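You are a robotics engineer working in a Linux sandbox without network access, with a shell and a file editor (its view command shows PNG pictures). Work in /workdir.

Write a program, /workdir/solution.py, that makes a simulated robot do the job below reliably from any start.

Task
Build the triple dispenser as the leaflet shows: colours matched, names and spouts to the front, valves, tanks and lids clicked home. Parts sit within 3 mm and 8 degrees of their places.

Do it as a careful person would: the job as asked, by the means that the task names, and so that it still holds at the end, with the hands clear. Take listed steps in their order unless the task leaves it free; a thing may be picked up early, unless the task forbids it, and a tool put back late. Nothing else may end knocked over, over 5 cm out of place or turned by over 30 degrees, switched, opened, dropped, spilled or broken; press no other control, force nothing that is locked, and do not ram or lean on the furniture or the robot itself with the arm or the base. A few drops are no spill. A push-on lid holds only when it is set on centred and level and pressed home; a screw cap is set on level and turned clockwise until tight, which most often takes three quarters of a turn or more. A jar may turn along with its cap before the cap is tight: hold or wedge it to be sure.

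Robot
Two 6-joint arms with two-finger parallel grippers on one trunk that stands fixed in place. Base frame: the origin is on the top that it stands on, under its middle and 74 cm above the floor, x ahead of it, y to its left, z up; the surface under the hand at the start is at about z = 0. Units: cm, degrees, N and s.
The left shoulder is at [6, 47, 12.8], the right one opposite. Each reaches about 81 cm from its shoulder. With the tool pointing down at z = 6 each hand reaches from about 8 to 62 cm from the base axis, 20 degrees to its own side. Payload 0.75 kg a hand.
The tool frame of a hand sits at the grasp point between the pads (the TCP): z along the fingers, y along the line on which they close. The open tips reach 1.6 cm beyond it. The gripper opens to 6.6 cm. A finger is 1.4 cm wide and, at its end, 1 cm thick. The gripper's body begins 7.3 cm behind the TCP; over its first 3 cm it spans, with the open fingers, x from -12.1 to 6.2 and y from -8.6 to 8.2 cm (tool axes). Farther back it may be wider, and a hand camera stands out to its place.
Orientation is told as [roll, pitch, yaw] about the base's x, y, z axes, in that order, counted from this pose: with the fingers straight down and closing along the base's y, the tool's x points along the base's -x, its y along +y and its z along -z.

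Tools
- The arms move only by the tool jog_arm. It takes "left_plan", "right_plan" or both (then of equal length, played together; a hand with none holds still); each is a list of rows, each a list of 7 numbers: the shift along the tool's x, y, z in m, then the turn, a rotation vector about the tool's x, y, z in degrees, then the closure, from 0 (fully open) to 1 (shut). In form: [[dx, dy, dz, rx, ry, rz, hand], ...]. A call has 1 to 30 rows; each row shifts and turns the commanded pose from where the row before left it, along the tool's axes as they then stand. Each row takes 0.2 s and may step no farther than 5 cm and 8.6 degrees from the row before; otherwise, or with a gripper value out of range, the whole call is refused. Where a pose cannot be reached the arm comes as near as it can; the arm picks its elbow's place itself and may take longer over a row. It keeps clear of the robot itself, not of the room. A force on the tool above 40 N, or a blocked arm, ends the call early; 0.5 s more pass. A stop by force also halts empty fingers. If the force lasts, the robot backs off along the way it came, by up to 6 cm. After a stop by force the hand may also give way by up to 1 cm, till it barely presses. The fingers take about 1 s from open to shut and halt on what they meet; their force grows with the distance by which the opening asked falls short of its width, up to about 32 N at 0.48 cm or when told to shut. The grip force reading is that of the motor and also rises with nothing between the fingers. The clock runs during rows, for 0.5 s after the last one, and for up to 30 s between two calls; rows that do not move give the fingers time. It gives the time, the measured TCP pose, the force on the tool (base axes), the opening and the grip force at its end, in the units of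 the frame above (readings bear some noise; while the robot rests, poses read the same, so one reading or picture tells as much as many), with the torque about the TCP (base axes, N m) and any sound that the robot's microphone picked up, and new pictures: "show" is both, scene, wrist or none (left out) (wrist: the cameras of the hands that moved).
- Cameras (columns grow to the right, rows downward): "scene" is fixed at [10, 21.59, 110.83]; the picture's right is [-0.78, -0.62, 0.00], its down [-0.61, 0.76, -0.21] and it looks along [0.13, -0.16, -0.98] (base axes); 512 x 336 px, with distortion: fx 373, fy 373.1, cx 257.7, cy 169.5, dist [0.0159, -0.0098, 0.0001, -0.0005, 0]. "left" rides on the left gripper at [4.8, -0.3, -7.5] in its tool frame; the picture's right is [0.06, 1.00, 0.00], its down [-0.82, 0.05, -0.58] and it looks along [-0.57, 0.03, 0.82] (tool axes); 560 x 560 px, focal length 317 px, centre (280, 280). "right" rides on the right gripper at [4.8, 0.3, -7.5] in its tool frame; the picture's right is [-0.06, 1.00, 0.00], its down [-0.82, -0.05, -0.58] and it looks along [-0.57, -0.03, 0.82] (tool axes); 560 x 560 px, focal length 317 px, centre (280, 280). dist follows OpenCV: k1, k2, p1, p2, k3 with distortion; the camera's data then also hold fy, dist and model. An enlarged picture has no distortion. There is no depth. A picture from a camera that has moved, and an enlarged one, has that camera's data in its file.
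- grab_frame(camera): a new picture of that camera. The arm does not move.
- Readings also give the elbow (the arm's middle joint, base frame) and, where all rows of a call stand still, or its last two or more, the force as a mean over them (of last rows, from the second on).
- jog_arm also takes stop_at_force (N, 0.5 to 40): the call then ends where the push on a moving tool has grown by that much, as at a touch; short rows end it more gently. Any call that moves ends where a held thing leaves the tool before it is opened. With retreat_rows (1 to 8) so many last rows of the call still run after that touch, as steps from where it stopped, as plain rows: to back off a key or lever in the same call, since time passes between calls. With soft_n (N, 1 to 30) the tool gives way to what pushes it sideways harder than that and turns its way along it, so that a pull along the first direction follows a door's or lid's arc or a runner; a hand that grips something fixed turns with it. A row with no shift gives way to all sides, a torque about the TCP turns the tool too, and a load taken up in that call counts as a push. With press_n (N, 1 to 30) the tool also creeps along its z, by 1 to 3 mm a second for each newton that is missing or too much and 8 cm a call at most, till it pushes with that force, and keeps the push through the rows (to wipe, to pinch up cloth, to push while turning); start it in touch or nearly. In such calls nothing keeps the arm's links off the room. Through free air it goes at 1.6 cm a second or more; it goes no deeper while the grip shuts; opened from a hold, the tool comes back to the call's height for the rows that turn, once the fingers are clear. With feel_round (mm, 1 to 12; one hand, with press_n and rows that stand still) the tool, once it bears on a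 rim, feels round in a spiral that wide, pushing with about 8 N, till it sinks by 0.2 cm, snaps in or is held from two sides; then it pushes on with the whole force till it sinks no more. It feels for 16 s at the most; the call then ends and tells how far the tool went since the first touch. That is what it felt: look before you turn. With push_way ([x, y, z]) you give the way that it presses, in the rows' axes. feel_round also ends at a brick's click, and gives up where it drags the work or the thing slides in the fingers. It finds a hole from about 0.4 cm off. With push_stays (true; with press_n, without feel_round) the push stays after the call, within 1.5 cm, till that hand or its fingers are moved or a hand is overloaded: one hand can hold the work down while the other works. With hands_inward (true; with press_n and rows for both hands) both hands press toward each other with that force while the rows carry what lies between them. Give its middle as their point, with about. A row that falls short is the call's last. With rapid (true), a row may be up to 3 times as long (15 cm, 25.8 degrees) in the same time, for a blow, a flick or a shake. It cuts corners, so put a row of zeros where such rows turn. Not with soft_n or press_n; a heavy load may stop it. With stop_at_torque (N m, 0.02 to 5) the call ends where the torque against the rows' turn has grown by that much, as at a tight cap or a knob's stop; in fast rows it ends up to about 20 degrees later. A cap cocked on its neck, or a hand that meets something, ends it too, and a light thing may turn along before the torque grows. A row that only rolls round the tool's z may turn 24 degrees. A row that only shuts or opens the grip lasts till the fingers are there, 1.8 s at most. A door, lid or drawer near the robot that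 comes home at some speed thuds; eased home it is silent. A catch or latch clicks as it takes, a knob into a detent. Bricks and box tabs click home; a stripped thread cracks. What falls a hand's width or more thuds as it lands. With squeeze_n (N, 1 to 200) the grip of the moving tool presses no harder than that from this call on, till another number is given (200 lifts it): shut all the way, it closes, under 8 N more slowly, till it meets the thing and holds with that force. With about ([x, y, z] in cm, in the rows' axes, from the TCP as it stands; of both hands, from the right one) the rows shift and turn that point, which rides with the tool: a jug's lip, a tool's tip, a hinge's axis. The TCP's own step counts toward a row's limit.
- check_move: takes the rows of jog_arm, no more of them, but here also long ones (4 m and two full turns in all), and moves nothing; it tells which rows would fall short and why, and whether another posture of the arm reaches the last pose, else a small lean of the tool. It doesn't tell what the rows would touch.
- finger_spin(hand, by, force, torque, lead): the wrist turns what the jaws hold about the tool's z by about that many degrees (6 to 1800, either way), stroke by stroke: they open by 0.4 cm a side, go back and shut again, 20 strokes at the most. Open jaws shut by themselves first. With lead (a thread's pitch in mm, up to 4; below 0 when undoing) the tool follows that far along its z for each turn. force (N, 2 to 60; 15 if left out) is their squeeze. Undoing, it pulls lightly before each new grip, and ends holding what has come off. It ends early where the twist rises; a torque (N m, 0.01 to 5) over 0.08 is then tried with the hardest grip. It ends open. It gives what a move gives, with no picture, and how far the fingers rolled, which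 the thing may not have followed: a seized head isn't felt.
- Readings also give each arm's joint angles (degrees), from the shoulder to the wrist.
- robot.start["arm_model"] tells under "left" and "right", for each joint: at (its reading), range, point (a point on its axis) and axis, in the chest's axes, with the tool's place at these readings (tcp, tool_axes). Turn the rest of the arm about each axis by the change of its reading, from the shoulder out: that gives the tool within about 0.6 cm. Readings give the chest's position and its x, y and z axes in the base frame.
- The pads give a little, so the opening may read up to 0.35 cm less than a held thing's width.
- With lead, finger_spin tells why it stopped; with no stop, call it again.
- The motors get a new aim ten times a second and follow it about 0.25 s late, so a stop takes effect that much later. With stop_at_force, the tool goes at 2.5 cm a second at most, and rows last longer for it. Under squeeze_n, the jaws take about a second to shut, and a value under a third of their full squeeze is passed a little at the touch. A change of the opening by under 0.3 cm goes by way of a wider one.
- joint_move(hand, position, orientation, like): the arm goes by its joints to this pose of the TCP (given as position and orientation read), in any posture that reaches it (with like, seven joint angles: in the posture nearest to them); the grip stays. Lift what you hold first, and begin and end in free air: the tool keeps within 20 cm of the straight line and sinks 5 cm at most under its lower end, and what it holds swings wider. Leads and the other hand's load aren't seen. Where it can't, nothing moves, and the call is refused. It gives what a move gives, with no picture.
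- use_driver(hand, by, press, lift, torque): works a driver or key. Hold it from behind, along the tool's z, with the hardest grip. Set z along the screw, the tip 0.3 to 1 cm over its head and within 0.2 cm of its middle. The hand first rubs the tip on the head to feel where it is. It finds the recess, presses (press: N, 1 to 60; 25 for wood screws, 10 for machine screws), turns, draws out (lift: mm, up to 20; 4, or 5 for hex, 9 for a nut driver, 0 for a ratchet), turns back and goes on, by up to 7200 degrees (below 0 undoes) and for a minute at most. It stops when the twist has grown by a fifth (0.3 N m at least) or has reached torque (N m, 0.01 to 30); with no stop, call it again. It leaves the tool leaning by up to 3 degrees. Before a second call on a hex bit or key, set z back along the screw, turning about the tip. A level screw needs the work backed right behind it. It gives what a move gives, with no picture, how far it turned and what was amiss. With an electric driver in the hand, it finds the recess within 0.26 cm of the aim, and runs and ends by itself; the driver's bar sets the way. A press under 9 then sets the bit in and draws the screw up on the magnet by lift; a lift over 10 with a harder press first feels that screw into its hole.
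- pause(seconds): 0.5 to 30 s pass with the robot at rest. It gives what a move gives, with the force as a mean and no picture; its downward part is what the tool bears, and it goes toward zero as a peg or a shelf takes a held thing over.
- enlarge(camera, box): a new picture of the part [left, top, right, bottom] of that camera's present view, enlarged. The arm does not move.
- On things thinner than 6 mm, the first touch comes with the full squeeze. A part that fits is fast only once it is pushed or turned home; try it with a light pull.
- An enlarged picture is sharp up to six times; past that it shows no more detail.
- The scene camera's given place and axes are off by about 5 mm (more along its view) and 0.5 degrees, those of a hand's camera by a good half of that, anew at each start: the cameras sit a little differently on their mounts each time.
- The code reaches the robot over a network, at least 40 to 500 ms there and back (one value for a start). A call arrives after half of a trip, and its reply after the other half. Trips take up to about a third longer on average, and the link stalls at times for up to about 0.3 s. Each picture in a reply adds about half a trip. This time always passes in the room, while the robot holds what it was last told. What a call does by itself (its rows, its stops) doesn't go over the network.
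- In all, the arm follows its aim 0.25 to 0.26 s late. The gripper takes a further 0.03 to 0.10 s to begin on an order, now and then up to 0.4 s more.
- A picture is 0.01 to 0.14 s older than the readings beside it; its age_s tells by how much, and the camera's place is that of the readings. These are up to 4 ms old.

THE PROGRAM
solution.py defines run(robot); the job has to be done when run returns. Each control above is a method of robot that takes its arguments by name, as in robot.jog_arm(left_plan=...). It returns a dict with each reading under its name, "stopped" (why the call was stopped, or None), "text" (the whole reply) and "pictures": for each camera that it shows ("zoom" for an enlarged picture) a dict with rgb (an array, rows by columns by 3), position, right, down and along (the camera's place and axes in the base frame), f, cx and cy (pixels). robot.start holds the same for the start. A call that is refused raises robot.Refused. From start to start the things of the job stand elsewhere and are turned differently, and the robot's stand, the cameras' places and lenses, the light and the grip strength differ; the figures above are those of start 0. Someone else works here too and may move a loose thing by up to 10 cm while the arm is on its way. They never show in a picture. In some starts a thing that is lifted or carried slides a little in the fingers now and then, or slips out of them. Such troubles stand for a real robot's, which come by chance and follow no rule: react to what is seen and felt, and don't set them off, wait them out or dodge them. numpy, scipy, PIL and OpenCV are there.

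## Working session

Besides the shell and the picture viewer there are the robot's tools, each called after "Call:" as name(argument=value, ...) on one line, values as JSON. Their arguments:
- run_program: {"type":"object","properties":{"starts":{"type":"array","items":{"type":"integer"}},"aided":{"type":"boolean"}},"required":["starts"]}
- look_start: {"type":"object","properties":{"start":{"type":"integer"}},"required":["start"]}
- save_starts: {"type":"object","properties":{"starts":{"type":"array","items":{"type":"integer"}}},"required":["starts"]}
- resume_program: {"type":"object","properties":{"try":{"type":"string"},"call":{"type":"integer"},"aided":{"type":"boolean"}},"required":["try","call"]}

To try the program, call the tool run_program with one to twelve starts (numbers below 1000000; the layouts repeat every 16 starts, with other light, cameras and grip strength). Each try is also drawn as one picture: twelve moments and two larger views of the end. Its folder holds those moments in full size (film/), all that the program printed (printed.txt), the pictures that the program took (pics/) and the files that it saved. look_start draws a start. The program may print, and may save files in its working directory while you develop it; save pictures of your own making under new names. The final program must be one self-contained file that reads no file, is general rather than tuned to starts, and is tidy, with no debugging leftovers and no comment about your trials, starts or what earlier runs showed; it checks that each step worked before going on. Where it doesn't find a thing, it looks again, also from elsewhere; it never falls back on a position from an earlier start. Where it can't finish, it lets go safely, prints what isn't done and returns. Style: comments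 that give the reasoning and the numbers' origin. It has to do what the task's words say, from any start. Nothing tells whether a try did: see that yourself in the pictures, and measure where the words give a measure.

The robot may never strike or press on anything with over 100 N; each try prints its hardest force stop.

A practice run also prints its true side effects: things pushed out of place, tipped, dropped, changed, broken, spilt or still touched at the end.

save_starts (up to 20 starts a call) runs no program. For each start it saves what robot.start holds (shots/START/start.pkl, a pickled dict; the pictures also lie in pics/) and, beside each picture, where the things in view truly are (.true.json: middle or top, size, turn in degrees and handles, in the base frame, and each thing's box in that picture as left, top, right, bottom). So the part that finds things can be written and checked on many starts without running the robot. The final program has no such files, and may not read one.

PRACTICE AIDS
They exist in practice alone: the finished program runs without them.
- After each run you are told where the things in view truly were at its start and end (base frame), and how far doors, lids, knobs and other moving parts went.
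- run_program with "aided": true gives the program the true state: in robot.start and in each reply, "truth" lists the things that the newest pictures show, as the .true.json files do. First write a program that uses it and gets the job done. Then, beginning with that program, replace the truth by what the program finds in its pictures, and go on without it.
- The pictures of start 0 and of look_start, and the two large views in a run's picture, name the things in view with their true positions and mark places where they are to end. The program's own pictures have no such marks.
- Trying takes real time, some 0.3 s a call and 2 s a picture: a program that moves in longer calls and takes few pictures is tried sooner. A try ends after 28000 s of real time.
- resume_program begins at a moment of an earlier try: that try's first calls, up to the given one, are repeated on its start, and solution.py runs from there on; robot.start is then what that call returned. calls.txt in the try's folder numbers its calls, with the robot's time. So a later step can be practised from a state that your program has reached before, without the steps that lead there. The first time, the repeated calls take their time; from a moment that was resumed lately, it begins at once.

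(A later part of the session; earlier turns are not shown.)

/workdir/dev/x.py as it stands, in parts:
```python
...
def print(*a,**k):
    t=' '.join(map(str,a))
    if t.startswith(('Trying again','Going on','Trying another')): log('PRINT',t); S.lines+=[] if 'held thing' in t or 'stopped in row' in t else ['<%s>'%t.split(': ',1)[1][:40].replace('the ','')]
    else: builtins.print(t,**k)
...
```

Call:
run_program(starts=[180,181,182,183,184,185,186,187,188,189,190,191], aided=false)

```text
start 180: the program ran to its end; ended at 1008 s after 659 calls; force stops 0; side effects: none; picture: runs/053_start180/film.png
truly, at the start (base frame, cm): name plate middle [32.7, -19.7, 1.2], turned 107.0 degrees; rubber seal middle [33.3, 56.7, 0.5], turned 90.0 degrees; strainer middle [22.1, -27.9, 1.5], turned -103.0 degrees; name plate middle [19.8, -14.7, 1.2], turned -59.0 degrees; rubber seal middle [18.3, 8.4, 0.5], turned 143.0 degrees; strainer middle [53.4, -28.7, 1.5], turned -129.0 degrees; name plate middle [46.2, -7.8, 1.2], turned -81.0 degrees; rubber seal middle [44.7, 24.4, 0.5], turned -62.0 degrees; strainer middle [49.9, 8.6, 1.5], turned -125.0 degrees; dosing valve middle [22.1, 50.5, 2.6], turned -78.0 degrees; dispenser tank middle [42.4, 39.7, 4.0], turned -62.0 degrees; tank lid middle [40.8, -30.7, 1.2], turned 103.0 degrees; dosing valve middle [21.3, 26.7, 2.6], turned -96.0 degrees; dispenser tank middle [47.4, 51.1, 4.0], turned -162.0 degrees; tank lid middle [29.5, -11.2, 1.2], turned -14.0 degrees; dosing valve middle [29.7, 37.5, 2.6], turned -121.0 degrees
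truly, at the end (base frame, cm): name plate middle [27.3, 18.5, 1.8], turned -90.0 degrees; name plate middle [27.3, 10.0, 1.8], turned -90.0 degrees; rubber seal middle [36.5, 1.6, 6.9], turned 164.0 degrees; name plate middle [27.3, 1.6, 1.8], turned -90.0 degrees; dosing valve middle [35.2, 18.5, 5.4], turned -90.0 degrees; dispenser tank middle [36.5, 18.5, 10.4], turned -83.0 degrees; tank lid middle [36.5, 18.5, 14.8], turned -162.0 degrees; dosing valve middle [35.2, 10.0, 5.4], turned -90.0 degrees; dispenser tank middle [36.5, 10.0, 10.4], turned 138.0 degrees; tank lid middle [36.5, 10.0, 14.8], turned -33.0 degrees; dosing valve middle [35.2, 1.5, 5.4], turned -90.0 degrees; dispenser tank middle [36.5, 1.5, 10.4], turned 53.0 degrees; tank lid middle [36.5, 1.5, 14.8], turned -113.0 degrees
Trying again: the green tank is not where it was.
The dispenser is built.

start 181: the program ran to its end; ended at 1112 s after 772 calls; force stops 0; side effects: none; picture: runs/053_start181/film.png
truly, at the start (base frame, cm): name plate middle [14.1, -26.2, 1.2], turned -143.0 degrees; rubber seal middle [17.3, 15.7, 0.5], turned -140.0 degrees; strainer middle [17.5, -2.9, 1.5], turned -115.0 degrees; name plate middle [45.7, -29.6, 1.2], turned -103.0 degrees; rubber seal middle [50.7, 24.9, 0.5], turned -133.0 degrees; strainer middle [51.9, -5.5, 1.5], turned 165.0 degrees; name plate middle [54.3, -13.4, 1.2], turned 102.0 degrees; rubber seal middle [19.4, 24.3, 0.5], turned 120.0 degrees; strainer middle [60.3, -12.2, 1.5], turned -9.0 degrees; dosing valve middle [19.7, 40.0, 2.6], turned -124.0 degrees; dispenser tank middle [45.4, 39.7, 4.0], turned -64.0 degrees; tank lid middle [29.3, -22.6, 1.2], turned 87.0 degrees; dosing valve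 middle [30.4, 30.7, 2.6], turned -94.0 degrees; dispenser tank middle [51.0, 51.0, 4.0], turned -111.0 degrees; tank lid middle [32.2, -13.1, 1.2], turned -77.0 degrees; dosing valve middle [32.5, 44.5, 2.6], turned 21.0 degrees
truly, at the end (base frame, cm): name plate middle [27.3, 18.5, 1.8], turned -90.0 degrees; name plate middle [27.3, 10.0, 1.8], turned -90.0 degrees; name plate middle [27.3, 1.5, 1.8], turned -90.0 degrees; dosing valve middle [35.2, 18.5, 5.4], turned -90.0 degrees; dispenser tank middle [36.5, 18.5, 10.4], turned -84.0 degrees; tank lid middle [36.5, 18.5, 14.8], turned 167.0 degrees; dosing valve middle [35.2, 10.0, 5.4], turned -90.0 degrees; dispenser tank middle [36.5, 10.0, 10.4], turned -170.0 degrees; tank lid middle [36.5, 10.0, 14.8], turned -57.0 degrees; dosing valve middle [35.2, 1.5, 5.4], turned -90.0 degrees; dispenser tank middle [36.5, 1.5, 10.4], turned -108.0 degrees; tank lid middle [36.5, 1.5, 14.9], turned 48.0 degrees
Trying again: the blue valve is not where it was.
Trying again: the left arm ended early: stopped in row 4 (left hand): the held thing left the tool; the commanded pose is now the measured one.
The dispenser is built.

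start 182: the program ran to its end; ended at 1173 s after 704 calls; force stops 0; side effects: none; picture: runs/053_start182/film.png
truly, at the start (base frame, cm): name plate middle [21.3, 1.8, 1.2], turned 176.0 degrees; rubber seal middle [21.4, -14.1, 0.5], turned 20.0 degrees; strainer middle [62.9, -25.4, 1.5], turned -171.0 degrees; name plate middle [14.0, -7.1, 1.2], turned -82.0 degrees; rubber seal middle [22.0, -3.5, 0.5], turned -147.0 degrees; strainer middle [44.5, 2.5, 1.5], turned -62.0 degrees; name plate middle [59.2, -17.5, 1.2], turned 41.0 degrees; rubber seal middle [44.2, 11.0, 0.5], turned 52.0 degrees; strainer middle [31.0, -25.8, 1.5], turned -126.0 degrees; dosing valve middle [34.2, 40.4, 2.6], turned -105.0 degrees; dispenser tank middle [39.7, 29.1, 4.0], turned -65.0 degrees; tank lid middle [37.8, -44.0, 1.2], turned 33.0 degrees; dosing valve middle [23.3, 19.3, 2.6], turned -84.0 degrees; dispenser tank middle [47.2, 38.1, 4.0], turned -124.0 degrees; tank lid middle [45.0, -14.1, 1.2], turned -109.0 degrees; dosing valve middle [26.4, 28.2, 2.6], turned -104.0 degrees
truly, at the end (base frame, cm): name plate middle [27.3, 8.5, 1.8], turned -90.0 degrees; name plate middle [27.3, 0.0, 1.8], turned -90.0 degrees; strainer middle [36.4, 8.5, 14.1], turned -106.0 degrees; name plate middle [27.3, -8.5, 1.8], turned -90.0 degrees; rubber seal middle [36.5, 0.0, 6.9], turned 152.0 degrees; dosing valve middle [35.2, 8.5, 5.4], turned -90.0 degrees; dispenser tank middle [36.5, 8.5, 10.4], turned -105.0 degrees; tank lid middle [36.5, 8.5, 14.8], turned 31.0 degrees; dosing valve middle [35.2, 0.0, 5.4], turned -90.0 degrees; dispenser tank middle [36.5, 0.0, 10.4], turned -163.0 degrees; tank lid middle [36.5, 0.0, 14.8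], turned -149.0 degrees; dosing valve middle [35.2, -8.5, 5.4], turned -90.0 degrees; dispenser tank middle [36.5, -8.5, 10.4], turned 147.0 degrees; tank lid middle [36.5, -8.5, 14.8], turned 114.0 degrees
The dispenser is built.

start 183: the program ran to its end; ended at 1086 s after 677 calls; force stops 0; side effects: none; picture: runs/053_start183/film.png
truly, at the start (base frame, cm): name plate middle [41.3, -1.7, 1.2], turned 35.0 degrees; rubber seal middle [54.4, 49.4, 0.5], turned 102.0 degrees; strainer middle [18.9, -25.4, 1.5], turned -148.0 degrees; name plate middle [39.6, -17.1, 1.2], turned -85.0 degrees; rubber seal middle [49.1, 40.0, 0.5], turned -53.0 degrees; strainer middle [42.2, 16.5, 1.5], turned -70.0 degrees; name plate middle [53.7, -23.6, 1.2], turned 4.0 degrees; rubber seal middle [34.0, 50.5, 0.5], turned 107.0 degrees; strainer middle [23.6, -4.8, 1.5], turned -179.0 degrees; dosing valve middle [19.5, 52.2, 2.6], turned -107.0 degrees; dispenser tank middle [33.5, 41.5, 4.0], turned -85.0 degrees; tank lid middle [36.0, -26.0, 1.2], turned -84.0 degrees; dosing valve middle [21.8, 34.7, 2.6], turned -66.0 degrees; dispenser tank middle [34.8, 59.5, 4.0], turned -91.0 degrees; tank lid middle [31.9, -5.5, 1.2], turned -83.0 degrees; dosing valve middle [23.0, 44.3, 2.6], turned -97.0 degrees
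truly, at the end (base frame, cm): name plate middle [22.3, 23.5, 1.8], turned -90.0 degrees; name plate middle [22.3, 15.0, 1.8], turned -90.0 degrees; strainer middle [31.5, 15.0, 14.1], turned -94.0 degrees; name plate middle [22.3, 6.5, 1.8], turned -90.0 degrees; rubber seal middle [31.5, 15.0, 6.9], turned -13.0 degrees; dosing valve middle [30.2, 23.5, 5.4], turned -90.0 degrees; dispenser tank middle [31.5, 23.5, 10.4], turned -109.0 degrees; tank lid middle [31.5, 23.5, 14.8], turned -6.0 degrees; dosing valve middle [30.2, 15.0, 5.4], turned -90.0 degrees; dispenser tank middle [31.5, 15.0, 10.4], turned -166.0 degrees; tank lid middle [31.5, 15.0, 14.8], turned -62.0 degrees; dosing valve middle [30.2, 6.5, 5.4], turned -90.0 degrees; dispenser tank middle [31.5, 6.5, 10.4], turned -131.0 degrees; tank lid middle [31.5, 6.5, 14.8], turned -19.0 degrees
The dispenser is built.

start 184: the program ran to its end; ended at 934 s after 664 calls; force stops 0; side effects: none; picture: runs/053_start184/film.png
truly, at the start (base frame, cm): name plate middle [22.6, 15.8, 1.2], turned -23.0 degrees; rubber seal middle [44.4, 14.3, 0.5], turned 138.0 degrees; strainer middle [51.4, 22.3, 1.5], turned 1.0 degrees; name plate middle [50.8, -24.7, 1.2], turned 159.0 degrees; rubber seal middle [47.7, 56.3, 0.5], turned -58.0 degrees; strainer middle [16.6, -5.8, 1.5], turned 77.0 degrees; name plate middle [21.2, 3.1, 1.2], turned -40.0 degrees; rubber seal middle [44.9, 20.4, 0.5], turned -51.0 degrees; strainer middle [16.5, -14.9, 1.5], turned 121.0 degrees; dosing valve middle [31.6, 52.1, 2.6], turned -84.0 degrees; dispenser tank middle [39.9, 46.9, 4.0], turned -78.0 degrees; tank lid middle [33.3, -20.4, 1.2], turned -42.0 degrees; dosing valve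 middle [18.3, 32.9, 2.6], turned -102.0 degrees; dispenser tank middle [59.8, 42.8, 4.0], turned -105.0 degrees; tank lid middle [46.7, 3.5, 1.2], turned 59.0 degrees; dosing valve middle [27.9, 41.0, 2.6], turned -80.0 degrees
truly, at the end (base frame, cm): name plate middle [27.3, 23.5, 1.8], turned -90.0 degrees; rubber seal middle [36.5, 15.0, 6.9], turned 119.0 degrees; name plate middle [27.3, 15.0, 1.8], turned -90.0 degrees; name plate middle [27.3, 6.5, 1.8], turned -90.0 degrees; dosing valve middle [35.2, 23.5, 5.4], turned -90.0 degrees; dispenser tank middle [36.5, 23.5, 10.4], turned -116.0 degrees; tank lid middle [36.5, 23.5, 14.8], turned 39.0 degrees; dosing valve middle [35.2, 15.0, 5.4], turned -90.0 degrees; dispenser tank middle [36.5, 15.0, 10.4], turned -131.0 degrees; tank lid middle [36.5, 15.0, 14.9], turned 80.0 degrees; dosing valve middle [35.2, 6.5, 5.4], turned -90.0 degrees; dispenser tank middle [36.5, 6.5, 10.4], turned 152.0 degrees; tank lid middle [36.5, 6.5, 14.8], turned 178.0 degrees
The dispenser is built.

start 185: the program ran to its end; ended at 1427 s after 924 calls; force stops 0; side effects: none; picture: runs/053_start185/film.png
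truly, at the start (base frame, cm): name plate middle [12.8, -19.1, 1.2], turned 150.0 degrees; rubber seal middle [25.1, 43.2, 0.5], turned -89.0 degrees; strainer middle [23.0, -6.3, 1.5], turned 94.0 degrees; name plate middle [14.9, 11.2, 1.2], turned 158.0 degrees; rubber seal middle [37.8, 20.8, 0.5], turned -171.0 degrees; strainer middle [25.0, -24.3, 1.5], turned 62.0 degrees; name plate middle [51.0, -26.4, 1.2], turned 9.0 degrees; rubber seal middle [53.1, 44.7, 0.5], turned -74.0 degrees; strainer middle [42.0, 10.0, 1.5], turned -102.0 degrees; dosing valve middle [28.5, 54.3, 2.6], turned 157.0 degrees; dispenser tank middle [52.1, 38.6, 4.0], turned -4.0 degrees; tank lid middle [41.5, -30.6, 1.2], turned -176.0 degrees; dosing valve middle [17.6, 36.0, 2.6], turned -80.0 degrees; dispenser tank middle [40.4, 49.9, 4.0], turned -109.0 degrees; tank lid middle [41.0, -4.8, 1.2], turned -107.0 degrees; dosing valve middle [28.2, 36.2, 2.6], turned -57.0 degrees
truly, at the end (base frame, cm): name plate middle [22.3, 23.5, 1.8], turned -90.0 degrees; name plate middle [22.3, 15.0, 1.8], turned -90.0 degrees; name plate middle [22.3, 6.5, 1.8], turned -90.0 degrees; rubber seal middle [31.5, 6.5, 6.9], turned 146.0 degrees; dosing valve middle [30.2, 23.5, 5.4], turned -90.0 degrees; dispenser tank middle [31.5, 23.5, 10.4], turned -27.0 degrees; tank lid middle [31.5, 23.5, 14.8], turned -74.0 degrees; dosing valve middle [30.2, 15.0, 5.4], turned -90.0 degrees; dispenser tank middle [31.5, 15.0, 10.4], turned -168.0 degrees; tank lid middle [31.5, 15.0, 14.8], turned -88.0 degrees; dosing valve middle [30.2, 6.5, 5.4], turned -90.0 degrees; dispenser tank middle [31.5, 6.5, 10.4], turned -164.0 degrees; tank lid middle [31.5, 6.5, 14.8], turned -41.0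 degrees
Trying again: the left arm ended early: stopped in row 7 (left hand): the held thing left the tool; the commanded pose is now the measured one.
Trying again: the blue valve is not where it was.
Trying again: something stands where the blue valve was to be set down.
The dispenser is built.

start 186: the program ran to its end; ended at 1257 s after 693 calls; force stops 0; side effects: none; picture: runs/053_start186/film.png
truly, at the start (base frame, cm): name plate middle [49.9, -11.7, 1.2], turned -57.0 degrees; rubber seal middle [51.3, -1.4, 0.5], turned -23.0 degrees; strainer middle [44.2, -0.2, 1.5], turned -130.0 degrees; name plate middle [62.6, -30.4, 1.2], turned 174.0 degrees; rubber seal middle [31.7, 33.7, 0.5], turned 176.0 degrees; strainer middle [14.1, -8.3, 1.5], turned 142.0 degrees; name plate middle [23.1, -4.1, 1.2], turned 67.0 degrees; rubber seal middle [46.4, 16.1, 0.5], turned -177.0 degrees; strainer middle [35.9, -50.2, 1.5], turned 23.0 degrees; dosing valve middle [18.3, 32.6, 2.6], turned -102.0 degrees; dispenser tank middle [39.8, 21.3, 4.0], turned -84.0 degrees; tank lid middle [49.9, -30.2, 1.2], turned -53.0 degrees; dosing valve middle [19.4, 9.3, 2.6], turned -139.0 degrees; dispenser tank middle [46.4, 29.1, 4.0], turned -79.0 degrees; tank lid middle [38.3, -19.0, 1.2], turned 133.0 degrees; dosing valve middle [18.1, 19.2, 2.6], turned 17.0 degrees
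truly, at the end (base frame, cm): name plate middle [27.3, 8.5, 1.8], turned -90.0 degrees; strainer middle [36.6, 8.5, 14.1], turned -167.0 degrees; name plate middle [27.3, 0.0, 1.8], turned -90.0 degrees; name plate middle [27.3, -8.5, 1.8], turned -90.0 degrees; rubber seal middle [36.5, 8.5, 6.9], turned -160.0 degrees; dosing valve middle [35.2, 8.5, 5.4], turned -90.0 degrees; dispenser tank middle [36.5, 8.5, 10.4], turned -101.0 degrees; tank lid middle [36.5, 8.5, 14.8], turned -74.0 degrees; dosing valve middle [35.2, 0.0, 5.4], turned -90.0 degrees; dispenser tank middle [36.5, 0.0, 10.4], turned -119.0 degrees; tank lid middle [36.5, 0.0, 14.8], turned 50.0 degrees; dosing valve middle [35.2, -8.5, 5.4], turned -90.0 degrees; dispenser tank middle [36.5, -8.5, 10.4], turned -24.0 degrees; tank lid middle [36.5, -8.5, 14.8], turned -83.0 degrees
The dispenser is built.

start 187: the program ran to its end; ended at 1062 s after 676 calls; force stops 0; side effects: none; picture: runs/053_start187/film.png
truly, at the start (base frame, cm): name plate middle [17.8, -23.3, 1.2], turned 150.0 degrees; rubber seal middle [53.9, 3.9, 0.5], turned -169.0 degrees; strainer middle [49.8, -16.3, 1.5], turned -50.0 degrees; name plate middle [53.0, -25.2, 1.2], turned -170.0 degrees; rubber seal middle [50.7, 56.0, 0.5], turned -76.0 degrees; strainer middle [16.0, 2.0, 1.5], turned 50.0 degrees; name plate middle [24.6, -20.6, 1.2], turned 104.0 degrees; rubber seal middle [52.5, 17.2, 0.5], turned 21.0 degrees; strainer middle [46.5, 0.8, 1.5], turned 20.0 degrees; dosing valve middle [30.9, 50.6, 2.6], turned 137.0 degrees; dispenser tank middle [54.5, 39.5, 4.0], turned -112.0 degrees; tank lid middle [44.1, -35.7, 1.2], turned -118.0 degrees; dosing valve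 middle [33.2, 29.0, 2.6], turned -62.0 degrees; dispenser tank middle [46.5, 50.1, 4.0], turned -101.0 degrees; tank lid middle [36.1, -11.5, 1.2], turned 175.0 degrees; dosing valve middle [31.6, 39.4, 2.6], turned -82.0 degrees
truly, at the end (base frame, cm): name plate middle [27.3, 18.5, 1.8], turned -90.0 degrees; rubber seal middle [36.5, 1.5, 6.9], turned 151.0 degrees; strainer middle [36.5, 1.5, 14.1], turned -32.0 degrees; name plate middle [27.3, 10.0, 1.8], turned -90.0 degrees; name plate middle [27.3, 1.5, 1.8], turned -90.0 degrees; strainer middle [36.5, 10.0, 14.1], turned -16.0 degrees; dosing valve middle [35.2, 18.5, 5.4], turned -90.0 degrees; dispenser tank middle [36.5, 18.5, 10.4], turned -145.0 degrees; tank lid middle [36.5, 18.5, 14.8], turned -18.0 degrees; dosing valve middle [35.2, 10.0, 5.4], turned -90.0 degrees; dispenser tank middle [36.5, 10.0, 10.4], turned -141.0 degrees; tank lid middle [36.5, 10.0, 14.8], turned -126.0 degrees; dosing valve middle [35.2, 1.5, 5.4], turned -90.0 degrees; dispenser tank middle [36.5, 1.5, 10.4], turned -141.0 degrees; tank lid middle [36.5, 1.5, 14.8], turned 162.0 degrees
Trying again: the green plate is not where it was.
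The dispenser is built.

start 188: the program ran to its end; ended at 1128 s after 742 calls; force stops 0; side effects: none; picture: runs/053_start188/film.png
truly, at the start (base frame, cm): name plate middle [17.5, 3.0, 1.2], turned -28.0 degrees; rubber seal middle [25.0, 48.5, 0.5], turned 35.0 degrees; strainer middle [50.3, 24.6, 1.5], turned -146.0 degrees; name plate middle [54.1, -11.5, 1.2], turned -109.0 degrees; rubber seal middle [43.5, 23.2, 0.5], turned -110.0 degrees; strainer middle [45.4, 1.8, 1.5], turned -66.0 degrees; name plate middle [23.6, -10.6, 1.2], turned -144.0 degrees; rubber seal middle [21.0, 21.3, 0.5], turned -178.0 degrees; strainer middle [35.2, -21.1, 1.5], turned -72.0 degrees; dosing valve middle [21.7, 37.0, 2.6], turned -4.0 degrees; dispenser tank middle [57.3, 36.3, 4.0], turned -86.0 degrees; tank lid middle [50.7, -29.9, 1.2], turned -25.0 degrees; dosing valve middle [30.9, 30.5, 2.6], turned -103.0 degrees; dispenser tank middle [54.4, 47.3, 4.0], turned -63.0 degrees; tank lid middle [31.9, -9.7, 1.2], turned -67.0 degrees; dosing valve middle [30.3, 39.6, 2.6], turned -79.0 degrees
truly, at the end (base frame, cm): name plate middle [27.3, 18.5, 1.8], turned -89.0 degrees; name plate middle [27.3, 10.0, 1.8], turned -90.0 degrees; rubber seal middle [36.5, 10.0, 6.9], turned 168.0 degrees; strainer middle [36.5, 10.0, 14.1], turned -90.0 degrees; name plate middle [27.3, 1.5, 1.8], turned -90.0 degrees; dosing valve middle [35.2, 18.5, 5.4], turned -90.0 degrees; dispenser tank middle [36.5, 18.5, 10.4], turned -120.0 degrees; tank lid middle [36.5, 18.5, 14.8], turned 73.0 degrees; dosing valve middle [35.2, 10.0, 5.4], turned -90.0 degrees; dispenser tank middle [36.5, 10.0, 10.4], turned -122.0 degrees;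 tank lid middle [36.5, 10.0, 14.8], turned -107.0 degrees; dosing valve middle [35.2, 1.5, 5.4], turned -90.0 degrees; dispenser tank middle [36.5, 1.5, 10.4], turned -172.0 degrees; tank lid middle [36.5, 1.5, 14.8], turned -122.0 degrees
Trying again: the left arm ended early: out of reach, approached as far as the arm can: row 1 (row 1: the arm would meet the robot's body; short by 0.7 cm and 0.0 degrees).
The dispenser is built.

start 189: the program ran to its end; ended at 1169 s after 691 calls; force stops 0; side effects: none; picture: runs/053_start189/film.png
truly, at the start (base frame, cm): name plate middle [43.3, 13.6, 1.2], turned -69.0 degrees; rubber seal middle [53.4, -2.1, 0.5], turned -44.0 degrees; strainer middle [48.5, -9.3, 1.5], turned 121.0 degrees; name plate middle [56.3, -18.7, 1.2], turned 40.0 degrees; rubber seal middle [48.9, 22.4, 0.5], turned -58.0 degrees; strainer middle [53.0, -34.3, 1.5], turned -77.0 degrees; name plate middle [47.0, -26.5, 1.2], turned 141.0 degrees; rubber seal middle [53.0, 28.5, 0.5], turned 157.0 degrees; strainer middle [46.0, 3.6, 1.5], turned 178.0 degrees; dosing valve middle [23.9, 47.5, 2.6], turned -80.0 degrees; dispenser tank middle [40.8, 42.3, 4.0], turned -4.0 degrees; tank lid middle [27.4, -18.0, 1.2], turned 84.0 degrees; dosing valve middle [32.2, 31.1, 2.6], turned -66.0 degrees; dispenser tank middle [51.3, 48.7, 4.0], turned 9.0 degrees; tank lid middle [39.8, -10.7, 1.2], turned -81.0 degrees; dosing valve middle [17.7, 28.5, 2.6], turned -62.0 degrees
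truly, at the end (base frame, cm): name plate middle [27.3, 18.5, 1.8], turned -90.0 degrees; rubber seal middle [36.5, 1.5, 6.9], turned -24.0 degrees; name plate middle [27.3, 10.0, 1.8], turned -90.0 degrees; name plate middle [27.3, 1.5, 1.8], turned -90.0 degrees; strainer middle [36.5, 18.5, 14.1], turned 156.0 degrees; dosing valve middle [35.2, 18.5, 5.4], turned -90.0 degrees; dispenser tank middle [36.5, 18.5, 10.4], turned -47.0 degrees; tank lid middle [36.5, 18.5, 14.8], turned 105.0 degrees; dosing valve middle [35.2, 10.0, 5.4], turned -90.0 degrees; dispenser tank middle [36.5, 10.0, 10.4], turned -47.0 degrees; tank lid middle [36.5, 10.0, 14.8], turned -119.0 degrees; dosing valve middle [35.2, 1.5, 5.4], turned -90.0 degrees; dispenser tank middle [36.5, 1.5, 10.4], turned -115.0 degrees; tank lid middle [36.5, 1.5, 14.9], turned -36.0 degrees
Trying again: there is no room for the hand at the strainer.
The dispenser is built.

start 190: the program ran to its end; ended at 1189 s after 699 calls; force stops 0; side effects: none; picture: runs/053_start190/film.png
truly, at the start (base frame, cm): name plate middle [15.1, -24.1, 1.2], turned -147.0 degrees; rubber seal middle [40.6, 28.3, 0.5], turned -116.0 degrees; strainer middle [46.2, 16.9, 1.5], turned 22.0 degrees; name plate middle [42.3, -16.9, 1.2], turned 66.0 degrees; rubber seal middle [11.9, 35.0, 0.5], turned -78.0 degrees; strainer middle [57.7, -28.2, 1.5], turned -150.0 degrees; name plate middle [44.9, 2.1, 1.2], turned -71.0 degrees; rubber seal middle [58.1, 47.8, 0.5], turned 65.0 degrees; strainer middle [19.5, -5.0, 1.5], turned -97.0 degrees; dosing valve middle [25.8, 50.2, 2.6], turned -136.0 degrees; dispenser tank middle [42.0, 37.5, 4.0], turned -177.0 degrees; tank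 lid middle [43.5, -36.8, 1.2], turned 82.0 degrees; dosing valve middle [24.8, 27.8, 2.6], turned -59.0 degrees; dispenser tank middle [46.9, 47.7, 4.0], turned -87.0 degrees; tank lid middle [35.2, -13.8, 1.2], turned 34.0 degrees; dosing valve middle [30.8, 38.3, 2.6], turned -82.0 degrees
truly, at the end (base frame, cm): name plate middle [27.3, 18.5, 1.8], turned -90.0 degrees; name plate middle [27.3, 10.0, 1.8], turned -90.0 degrees; name plate middle [27.3, 1.5, 1.8], turned -90.0 degrees; rubber seal middle [36.5, 1.5, 6.9], turned 8.0 degrees; dosing valve middle [35.2, 18.5, 5.4], turned -90.0 degrees; dispenser tank middle [36.5, 18.5, 10.4], turned 164.0 degrees; tank lid middle [36.5, 18.5, 14.8], turned -177.0 degrees; dosing valve middle [35.2, 10.0, 5.4], turned -90.0 degrees; dispenser tank middle [36.5, 10.0, 10.4], turned -146.0 degrees; tank lid middle [36.5, 10.0, 14.8], turned 55.0 degrees; dosing valve middle [35.2, 1.5, 5.4], turned -90.0 degrees; dispenser tank middle [36.5, 1.5, 10.4], turned -154.0 degrees; tank lid middle [36.5, 1.5, 14.8], turned 116.0 degrees
Trying again: the seal is not where it was.
The dispenser is built.

start 191: the program ran to its end; ended at 1179 s after 762 calls; force stops 0; side effects: none; picture: runs/053_start191/film.png
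truly, at the start (base frame, cm): name plate middle [44.7, 4.0, 1.2], turned 117.0 degrees; rubber seal middle [39.5, 3.3, 0.5], turned -15.0 degrees; strainer middle [12.9, 10.2, 1.5], turned -65.0 degrees; name plate middle [46.2, -26.2, 1.2], turned -56.0 degrees; rubber seal middle [43.2, 22.0, 0.5], turned 27.0 degrees; strainer middle [26.4, -26.0, 1.5], turned -171.0 degrees; name plate middle [57.2, -13.1, 1.2], turned 23.0 degrees; rubber seal middle [51.1, 44.5, 0.5], turned 177.0 degrees; strainer middle [19.8, -18.2, 1.5], turned 87.0 degrees; dosing valve middle [34.9, 56.4, 2.6], turned 133.0 degrees; dispenser tank middle [35.9, 41.4, 4.0], turned -92.0 degrees; tank lid middle [33.3, -23.3, 1.2], turned -90.0 degrees; dosing valve middle [12.9, 32.7, 2.6], turned -90.0 degrees; dispenser tank middle [47.9, 51.1, 4.0], turned -98.0 degrees; tank lid middle [40.9, -4.6, 1.2], turned -84.0 degrees; dosing valve middle [19.8, 47.3, 2.6], turned -121.0 degrees
truly, at the end (base frame, cm): name plate middle [22.3, 23.5, 1.8], turned -90.0 degrees; name plate middle [22.3, 15.0, 1.8], turned -90.0 degrees; name plate middle [22.3, 6.5, 1.8], turned -90.0 degrees; rubber seal middle [31.5, 6.5, 6.9], turned -164.0 degrees; dosing valve middle [30.2, 23.5, 5.4], turned -90.0 degrees; dispenser tank middle [31.5, 23.5, 10.4], turned -112.0 degrees; tank lid middle [31.5, 23.5, 14.8], turned -8.0 degrees; dosing valve middle [30.2, 15.0, 5.4], turned -90.0 degrees; dispenser tank middle [31.5, 15.0, 10.4], turned -161.0 degrees; tank lid middle [31.5, 15.0, 14.8], turned -64.0 degrees; dosing valve middle [30.2, 6.5, 5.4], turned -90.0 degrees; dispenser tank middle [31.5, 6.5, 10.4], turned -129.0 degrees; tank lid middle [31.5, 6.5, 14.8], turned 45.0 degrees
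Trying again: there is no room for the hand at the green valve.
The dispenser is built.
```

```bash
cd /workdir; cp solution.py solution_v6.py; ls runs/053_start180/film; ls runs/053_start180/pics | tail -4; python3 -c "
import cv2; print(cv2.imread('/workdir/runs/053_start180/film.png').shape)"
```

```text
00_0s.png
01_42s.png
02_81s.png
03_125s.png
04_179s.png
05_251s.png
06_313s.png
07_437s.png
08_601s.png
09_744s.png
10_878s.png
11_1008s.png
703_left.json
703_left.png
705_left.json
705_left.png
(1000, 1280, 3)
```

View /workdir/runs/053_start185/film.png

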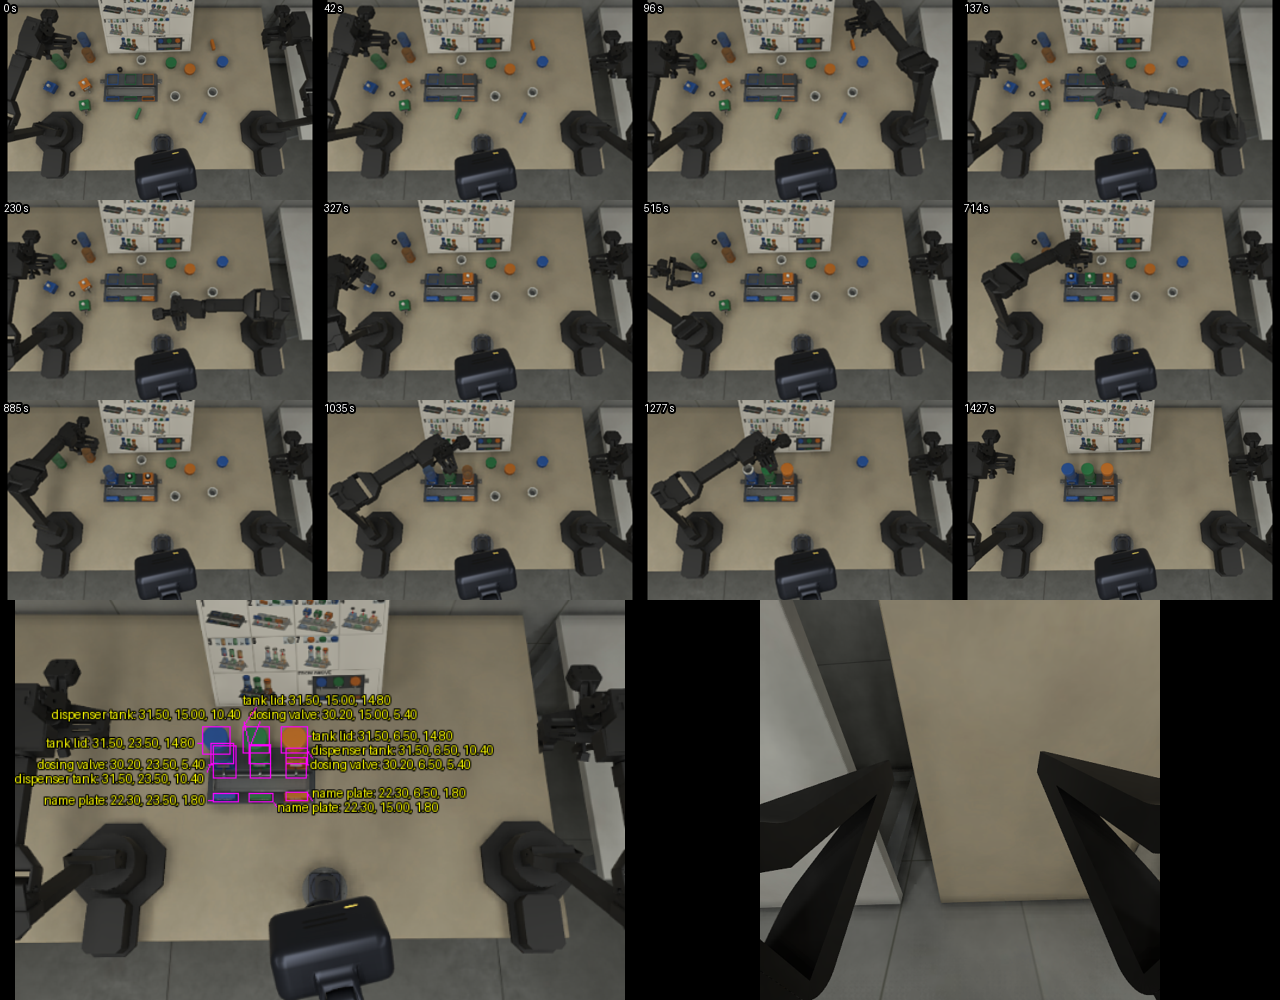

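```bash
cd /workdir; cat > ends.py <<'E'
import sys,glob,cv2,numpy as np
t=[]
for d in sorted(glob.glob('/workdir/runs/%s_*'%sys.argv[1])):
    im=cv2.imread(sorted(glob.glob(d+'/film/*.png'))[-1]); h,w=im.shape[:2]
    c=im[int(h*.05):int(h*.75),int(w*.15):int(w*.85)]
    c=cv2.resize(c,(448,294),interpolation=cv2.INTER_CUBIC); cv2.putText(c,d.split('start')[1],(4,16),0,.55,(0,255,255),1); t.append(c)
while len(t)%3: t.append(t[0]*0)
cv2.imwrite('/workdir/v/ends.png',np.vstack([np.hstack(t[i:i+3]) for i in range(0,len(t),3)])); print(h,w)
E
python3 ends.py 053
```

```text
400 640
```

View /workdir/v/ends.png

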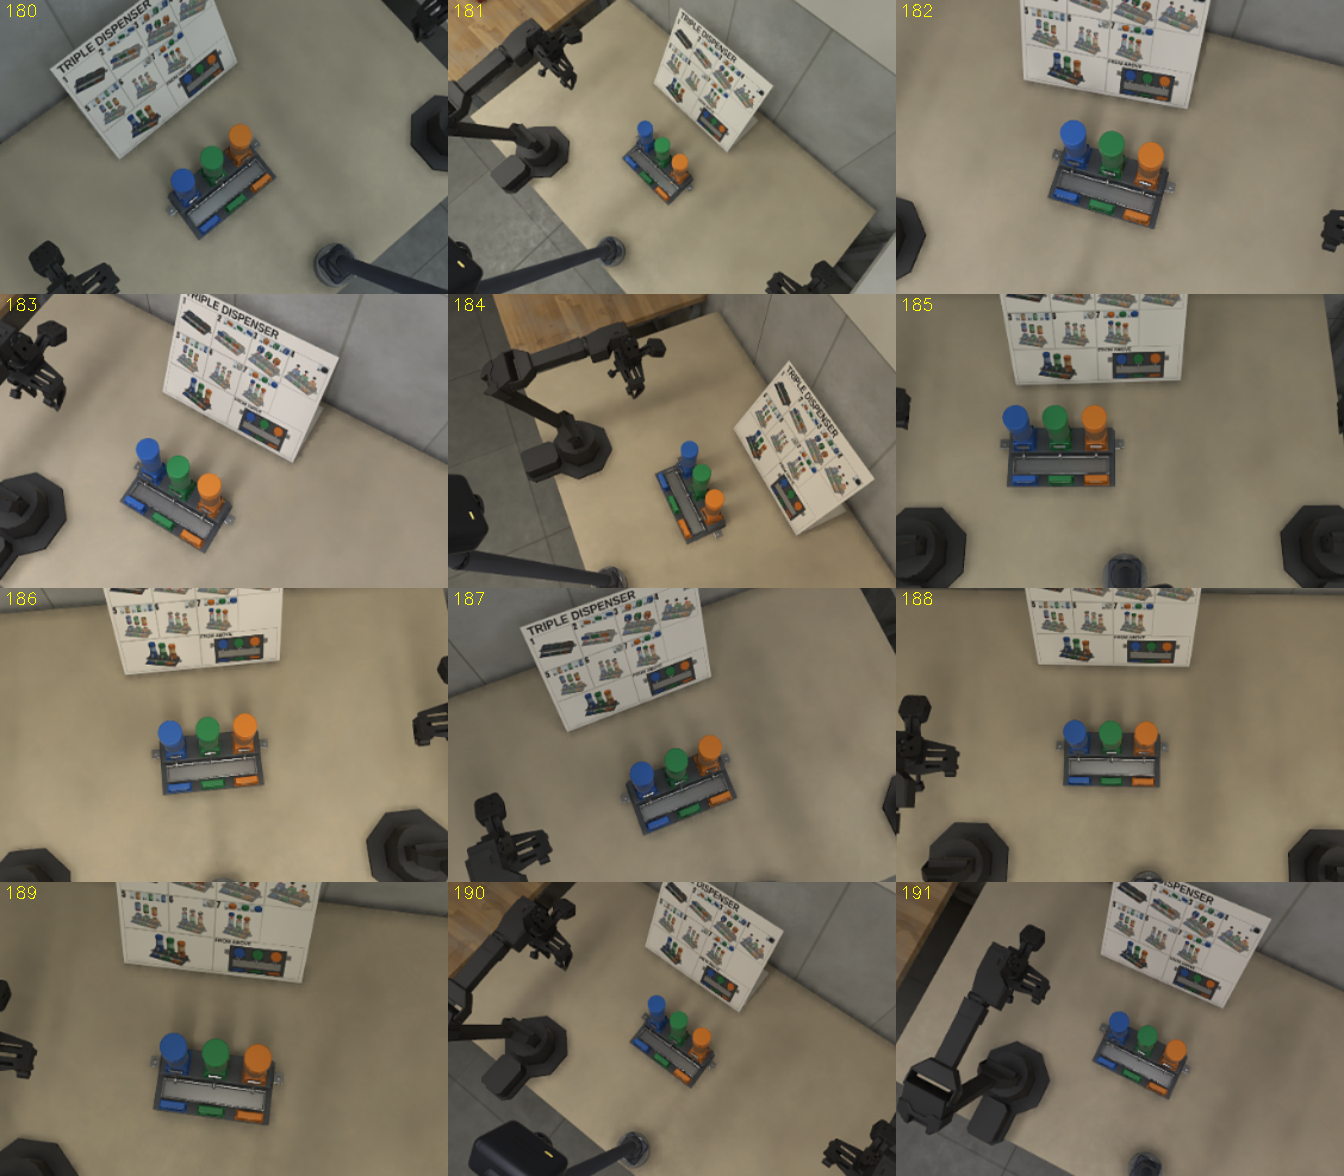

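```bash
cd /workdir/runs; for d in 051_start156 052_start172; do n=$(grep -n "robot's body" $d/detail.txt | head -1 | cut -d: -f1); sed -n "$((n-14)),$((n+6))p" $d/detail.txt | cut -c1-190; echo ......; done
```

```text
  press 14
    c212 [ 0.09  0.02  0.06 -0.53 -0.66  0.07] F [ 3.50 -4.20  2.60] step [-0.00  0.20  0.17 -0.01 -0.07]
   HEARD snap c213
    c213 [ 0.10  0.01 -0.00 -0.53 -0.66  0.07] F [ 1.30 -0.10  1.00] step [-0.00  0.20  0.17 -0.01 -0.07]
  pressed True
DONE o.val l0 snap

== blue valve [21.90 37.87] left tilt 0 cost 0.3 -> blue t386 c215 [-43.09  18.69  98.44   0.00  62.88 -42.74]
      fit 63 table c217 86 1.00 [ 0.13  0.01 -0.19  0.04  0.06 -0.03] [0.03 0.03 0.05]
      fit 64 table c221 116 0.97 [ 0.10  0.03 -0.11  0.03  0.26  0.12] [0.02 0.02 0.02]
  approach (0.6,) from [-0.04 -0.07  3.99 -0.28 -0.32 -0.11]
    c222 [-0.01 -0.02  3.19 -0.07 -0.04 -0.07] F [-0.40 -0.20  3.10] step [ 0.15  1.38  0.92  0.19 -2.09]
    c223 [ 0.01 -0.02  2.25  0.08  0.04 -0.01] F [0.30 0.40 2.90] step [-0.00  1.34  1.00  0.06 -2.31]
    c224 [-0.04  0.01  1.44  0.11  0.03  0.04] F [ 0.10 -0.00  3.50] step [-0.00  1.31  0.97  0.04 -2.32]
   TEXT c225 None ["out of reach, approached as far as the arm can: row 1 (row 1: the arm would meet the robot's body; short by 0.6 cm and 0.0 degrees)"]
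TROUBLE the left arm ended early: out of reach, approached as far as the arm can: row 1 (row 1: the arm would meet the robot's body; short by 0.6 cm and 0.0 degrees) []
PRINT Trying again: the left arm ended early: out of reach, approached as far as the arm can: row 1 (row 1: the arm would meet the robot's body; short by 0.6 cm and 0.0 degrees).

== blue valve [22.06 38.26] left tilt -16 cost 1.6 -> blue t402 c242 [-48.90  12.84 108.77  15.94  48.76 -58.07]
      fit 65 table c244 103 1.00 [ 0.10  0.01 -0.09 -0.15  0.28 -0.02] [0.02 0.02 0.04]
      fit 66 table c247 141 0.99 [ 0.03 -0.01 -0.02 -0.16  0.62  0.09] [0.01 0.02 0.02]
......
    c194 [ 0.10  0.06  0.02 -0.15 -0.72  0.15] F [ 3.10 -5.40  1.40] step [ 0.00  0.20  0.17 -0.01 -0.08]
    c195 [ 0.09  0.06  0.01 -0.25 -0.62  0.15] F [ 3.00 -4.50  2.40] step [ 0.00  0.20  0.17 -0.01 -0.08]
   HEARD snap c196
    c196 [ 0.12  0.05 -0.08 -0.25 -0.73  0.15] F [ 5.00 -7.60  5.40] step [ 0.00  0.20  0.17 -0.01 -0.08]
  pressed True
DONE o.val l0 snap

== blue valve [21.89 37.85] left tilt 0 cost 0.3 -> blue t366 c198 [-43.20  18.59  98.55   0.00  62.87 -42.82]
      fit 56 table c200 83 1.00 [ 0.13  0.01 -0.18  0.04  0.06  0.02] [0.03 0.03 0.05]
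      fit 57 table c204 111 1.00 [ 0.10 -0.02 -0.09 -0.09  0.28  0.06] [0.02 0.02 0.03]
  approach (0.6,) from [ 0.06 -0.00  4.21 -0.06 -0.40 -0.09]
    c205 [-0.05 -0.08  3.25 -0.05 -0.42 -0.03] F [0.70 0.80 2.70] step [ 0.14  1.32  1.08 -0.06 -2.20]
    c206 [-0.11  0.08  2.32  0.32  0.14  0.04] F [-0.30 -0.70  3.30] step [-0.00  1.52  0.93  0.23 -2.25]
    c207 [-0.12  0.10  1.38  0.27  0.12  0.00] F [-0.40 -0.10  3.40] step [-0.00  1.52  0.90 -0.03 -2.56]
   TEXT c208 None ["out of reach, approached as far as the arm can: row 1 (row 1: the arm would meet the robot's body; short by 0.6 cm and 0.0 degrees)"]
TROUBLE the left arm ended early: out of reach, approached as far as the arm can: row 1 (row 1: the arm would meet the robot's body; short by 0.6 cm and 0.0 degrees) []
PRINT Trying again: the left arm ended early: out of reach, approached as far as the arm can: row 1 (row 1: the arm would meet the robot's body; short by 0.6 cm and 0.0 degrees).

== blue valve [21.95 38.34] left tilt -16 cost 1.6 -> blue t384 c221 [-49.02  12.74 108.86  15.96  48.78 -58.18]
      fit 58 table c223 101 1.00 [ 0.06 -0.00 -0.07 -0.13  0.33 -0.04] [0.03 0.02 0.04]
      fit 59 table c225 139 0.99 [ 0.03 -0.00 -0.03 -0.10  0.55  0.21] [0.01 0.02 0.02]
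......
```

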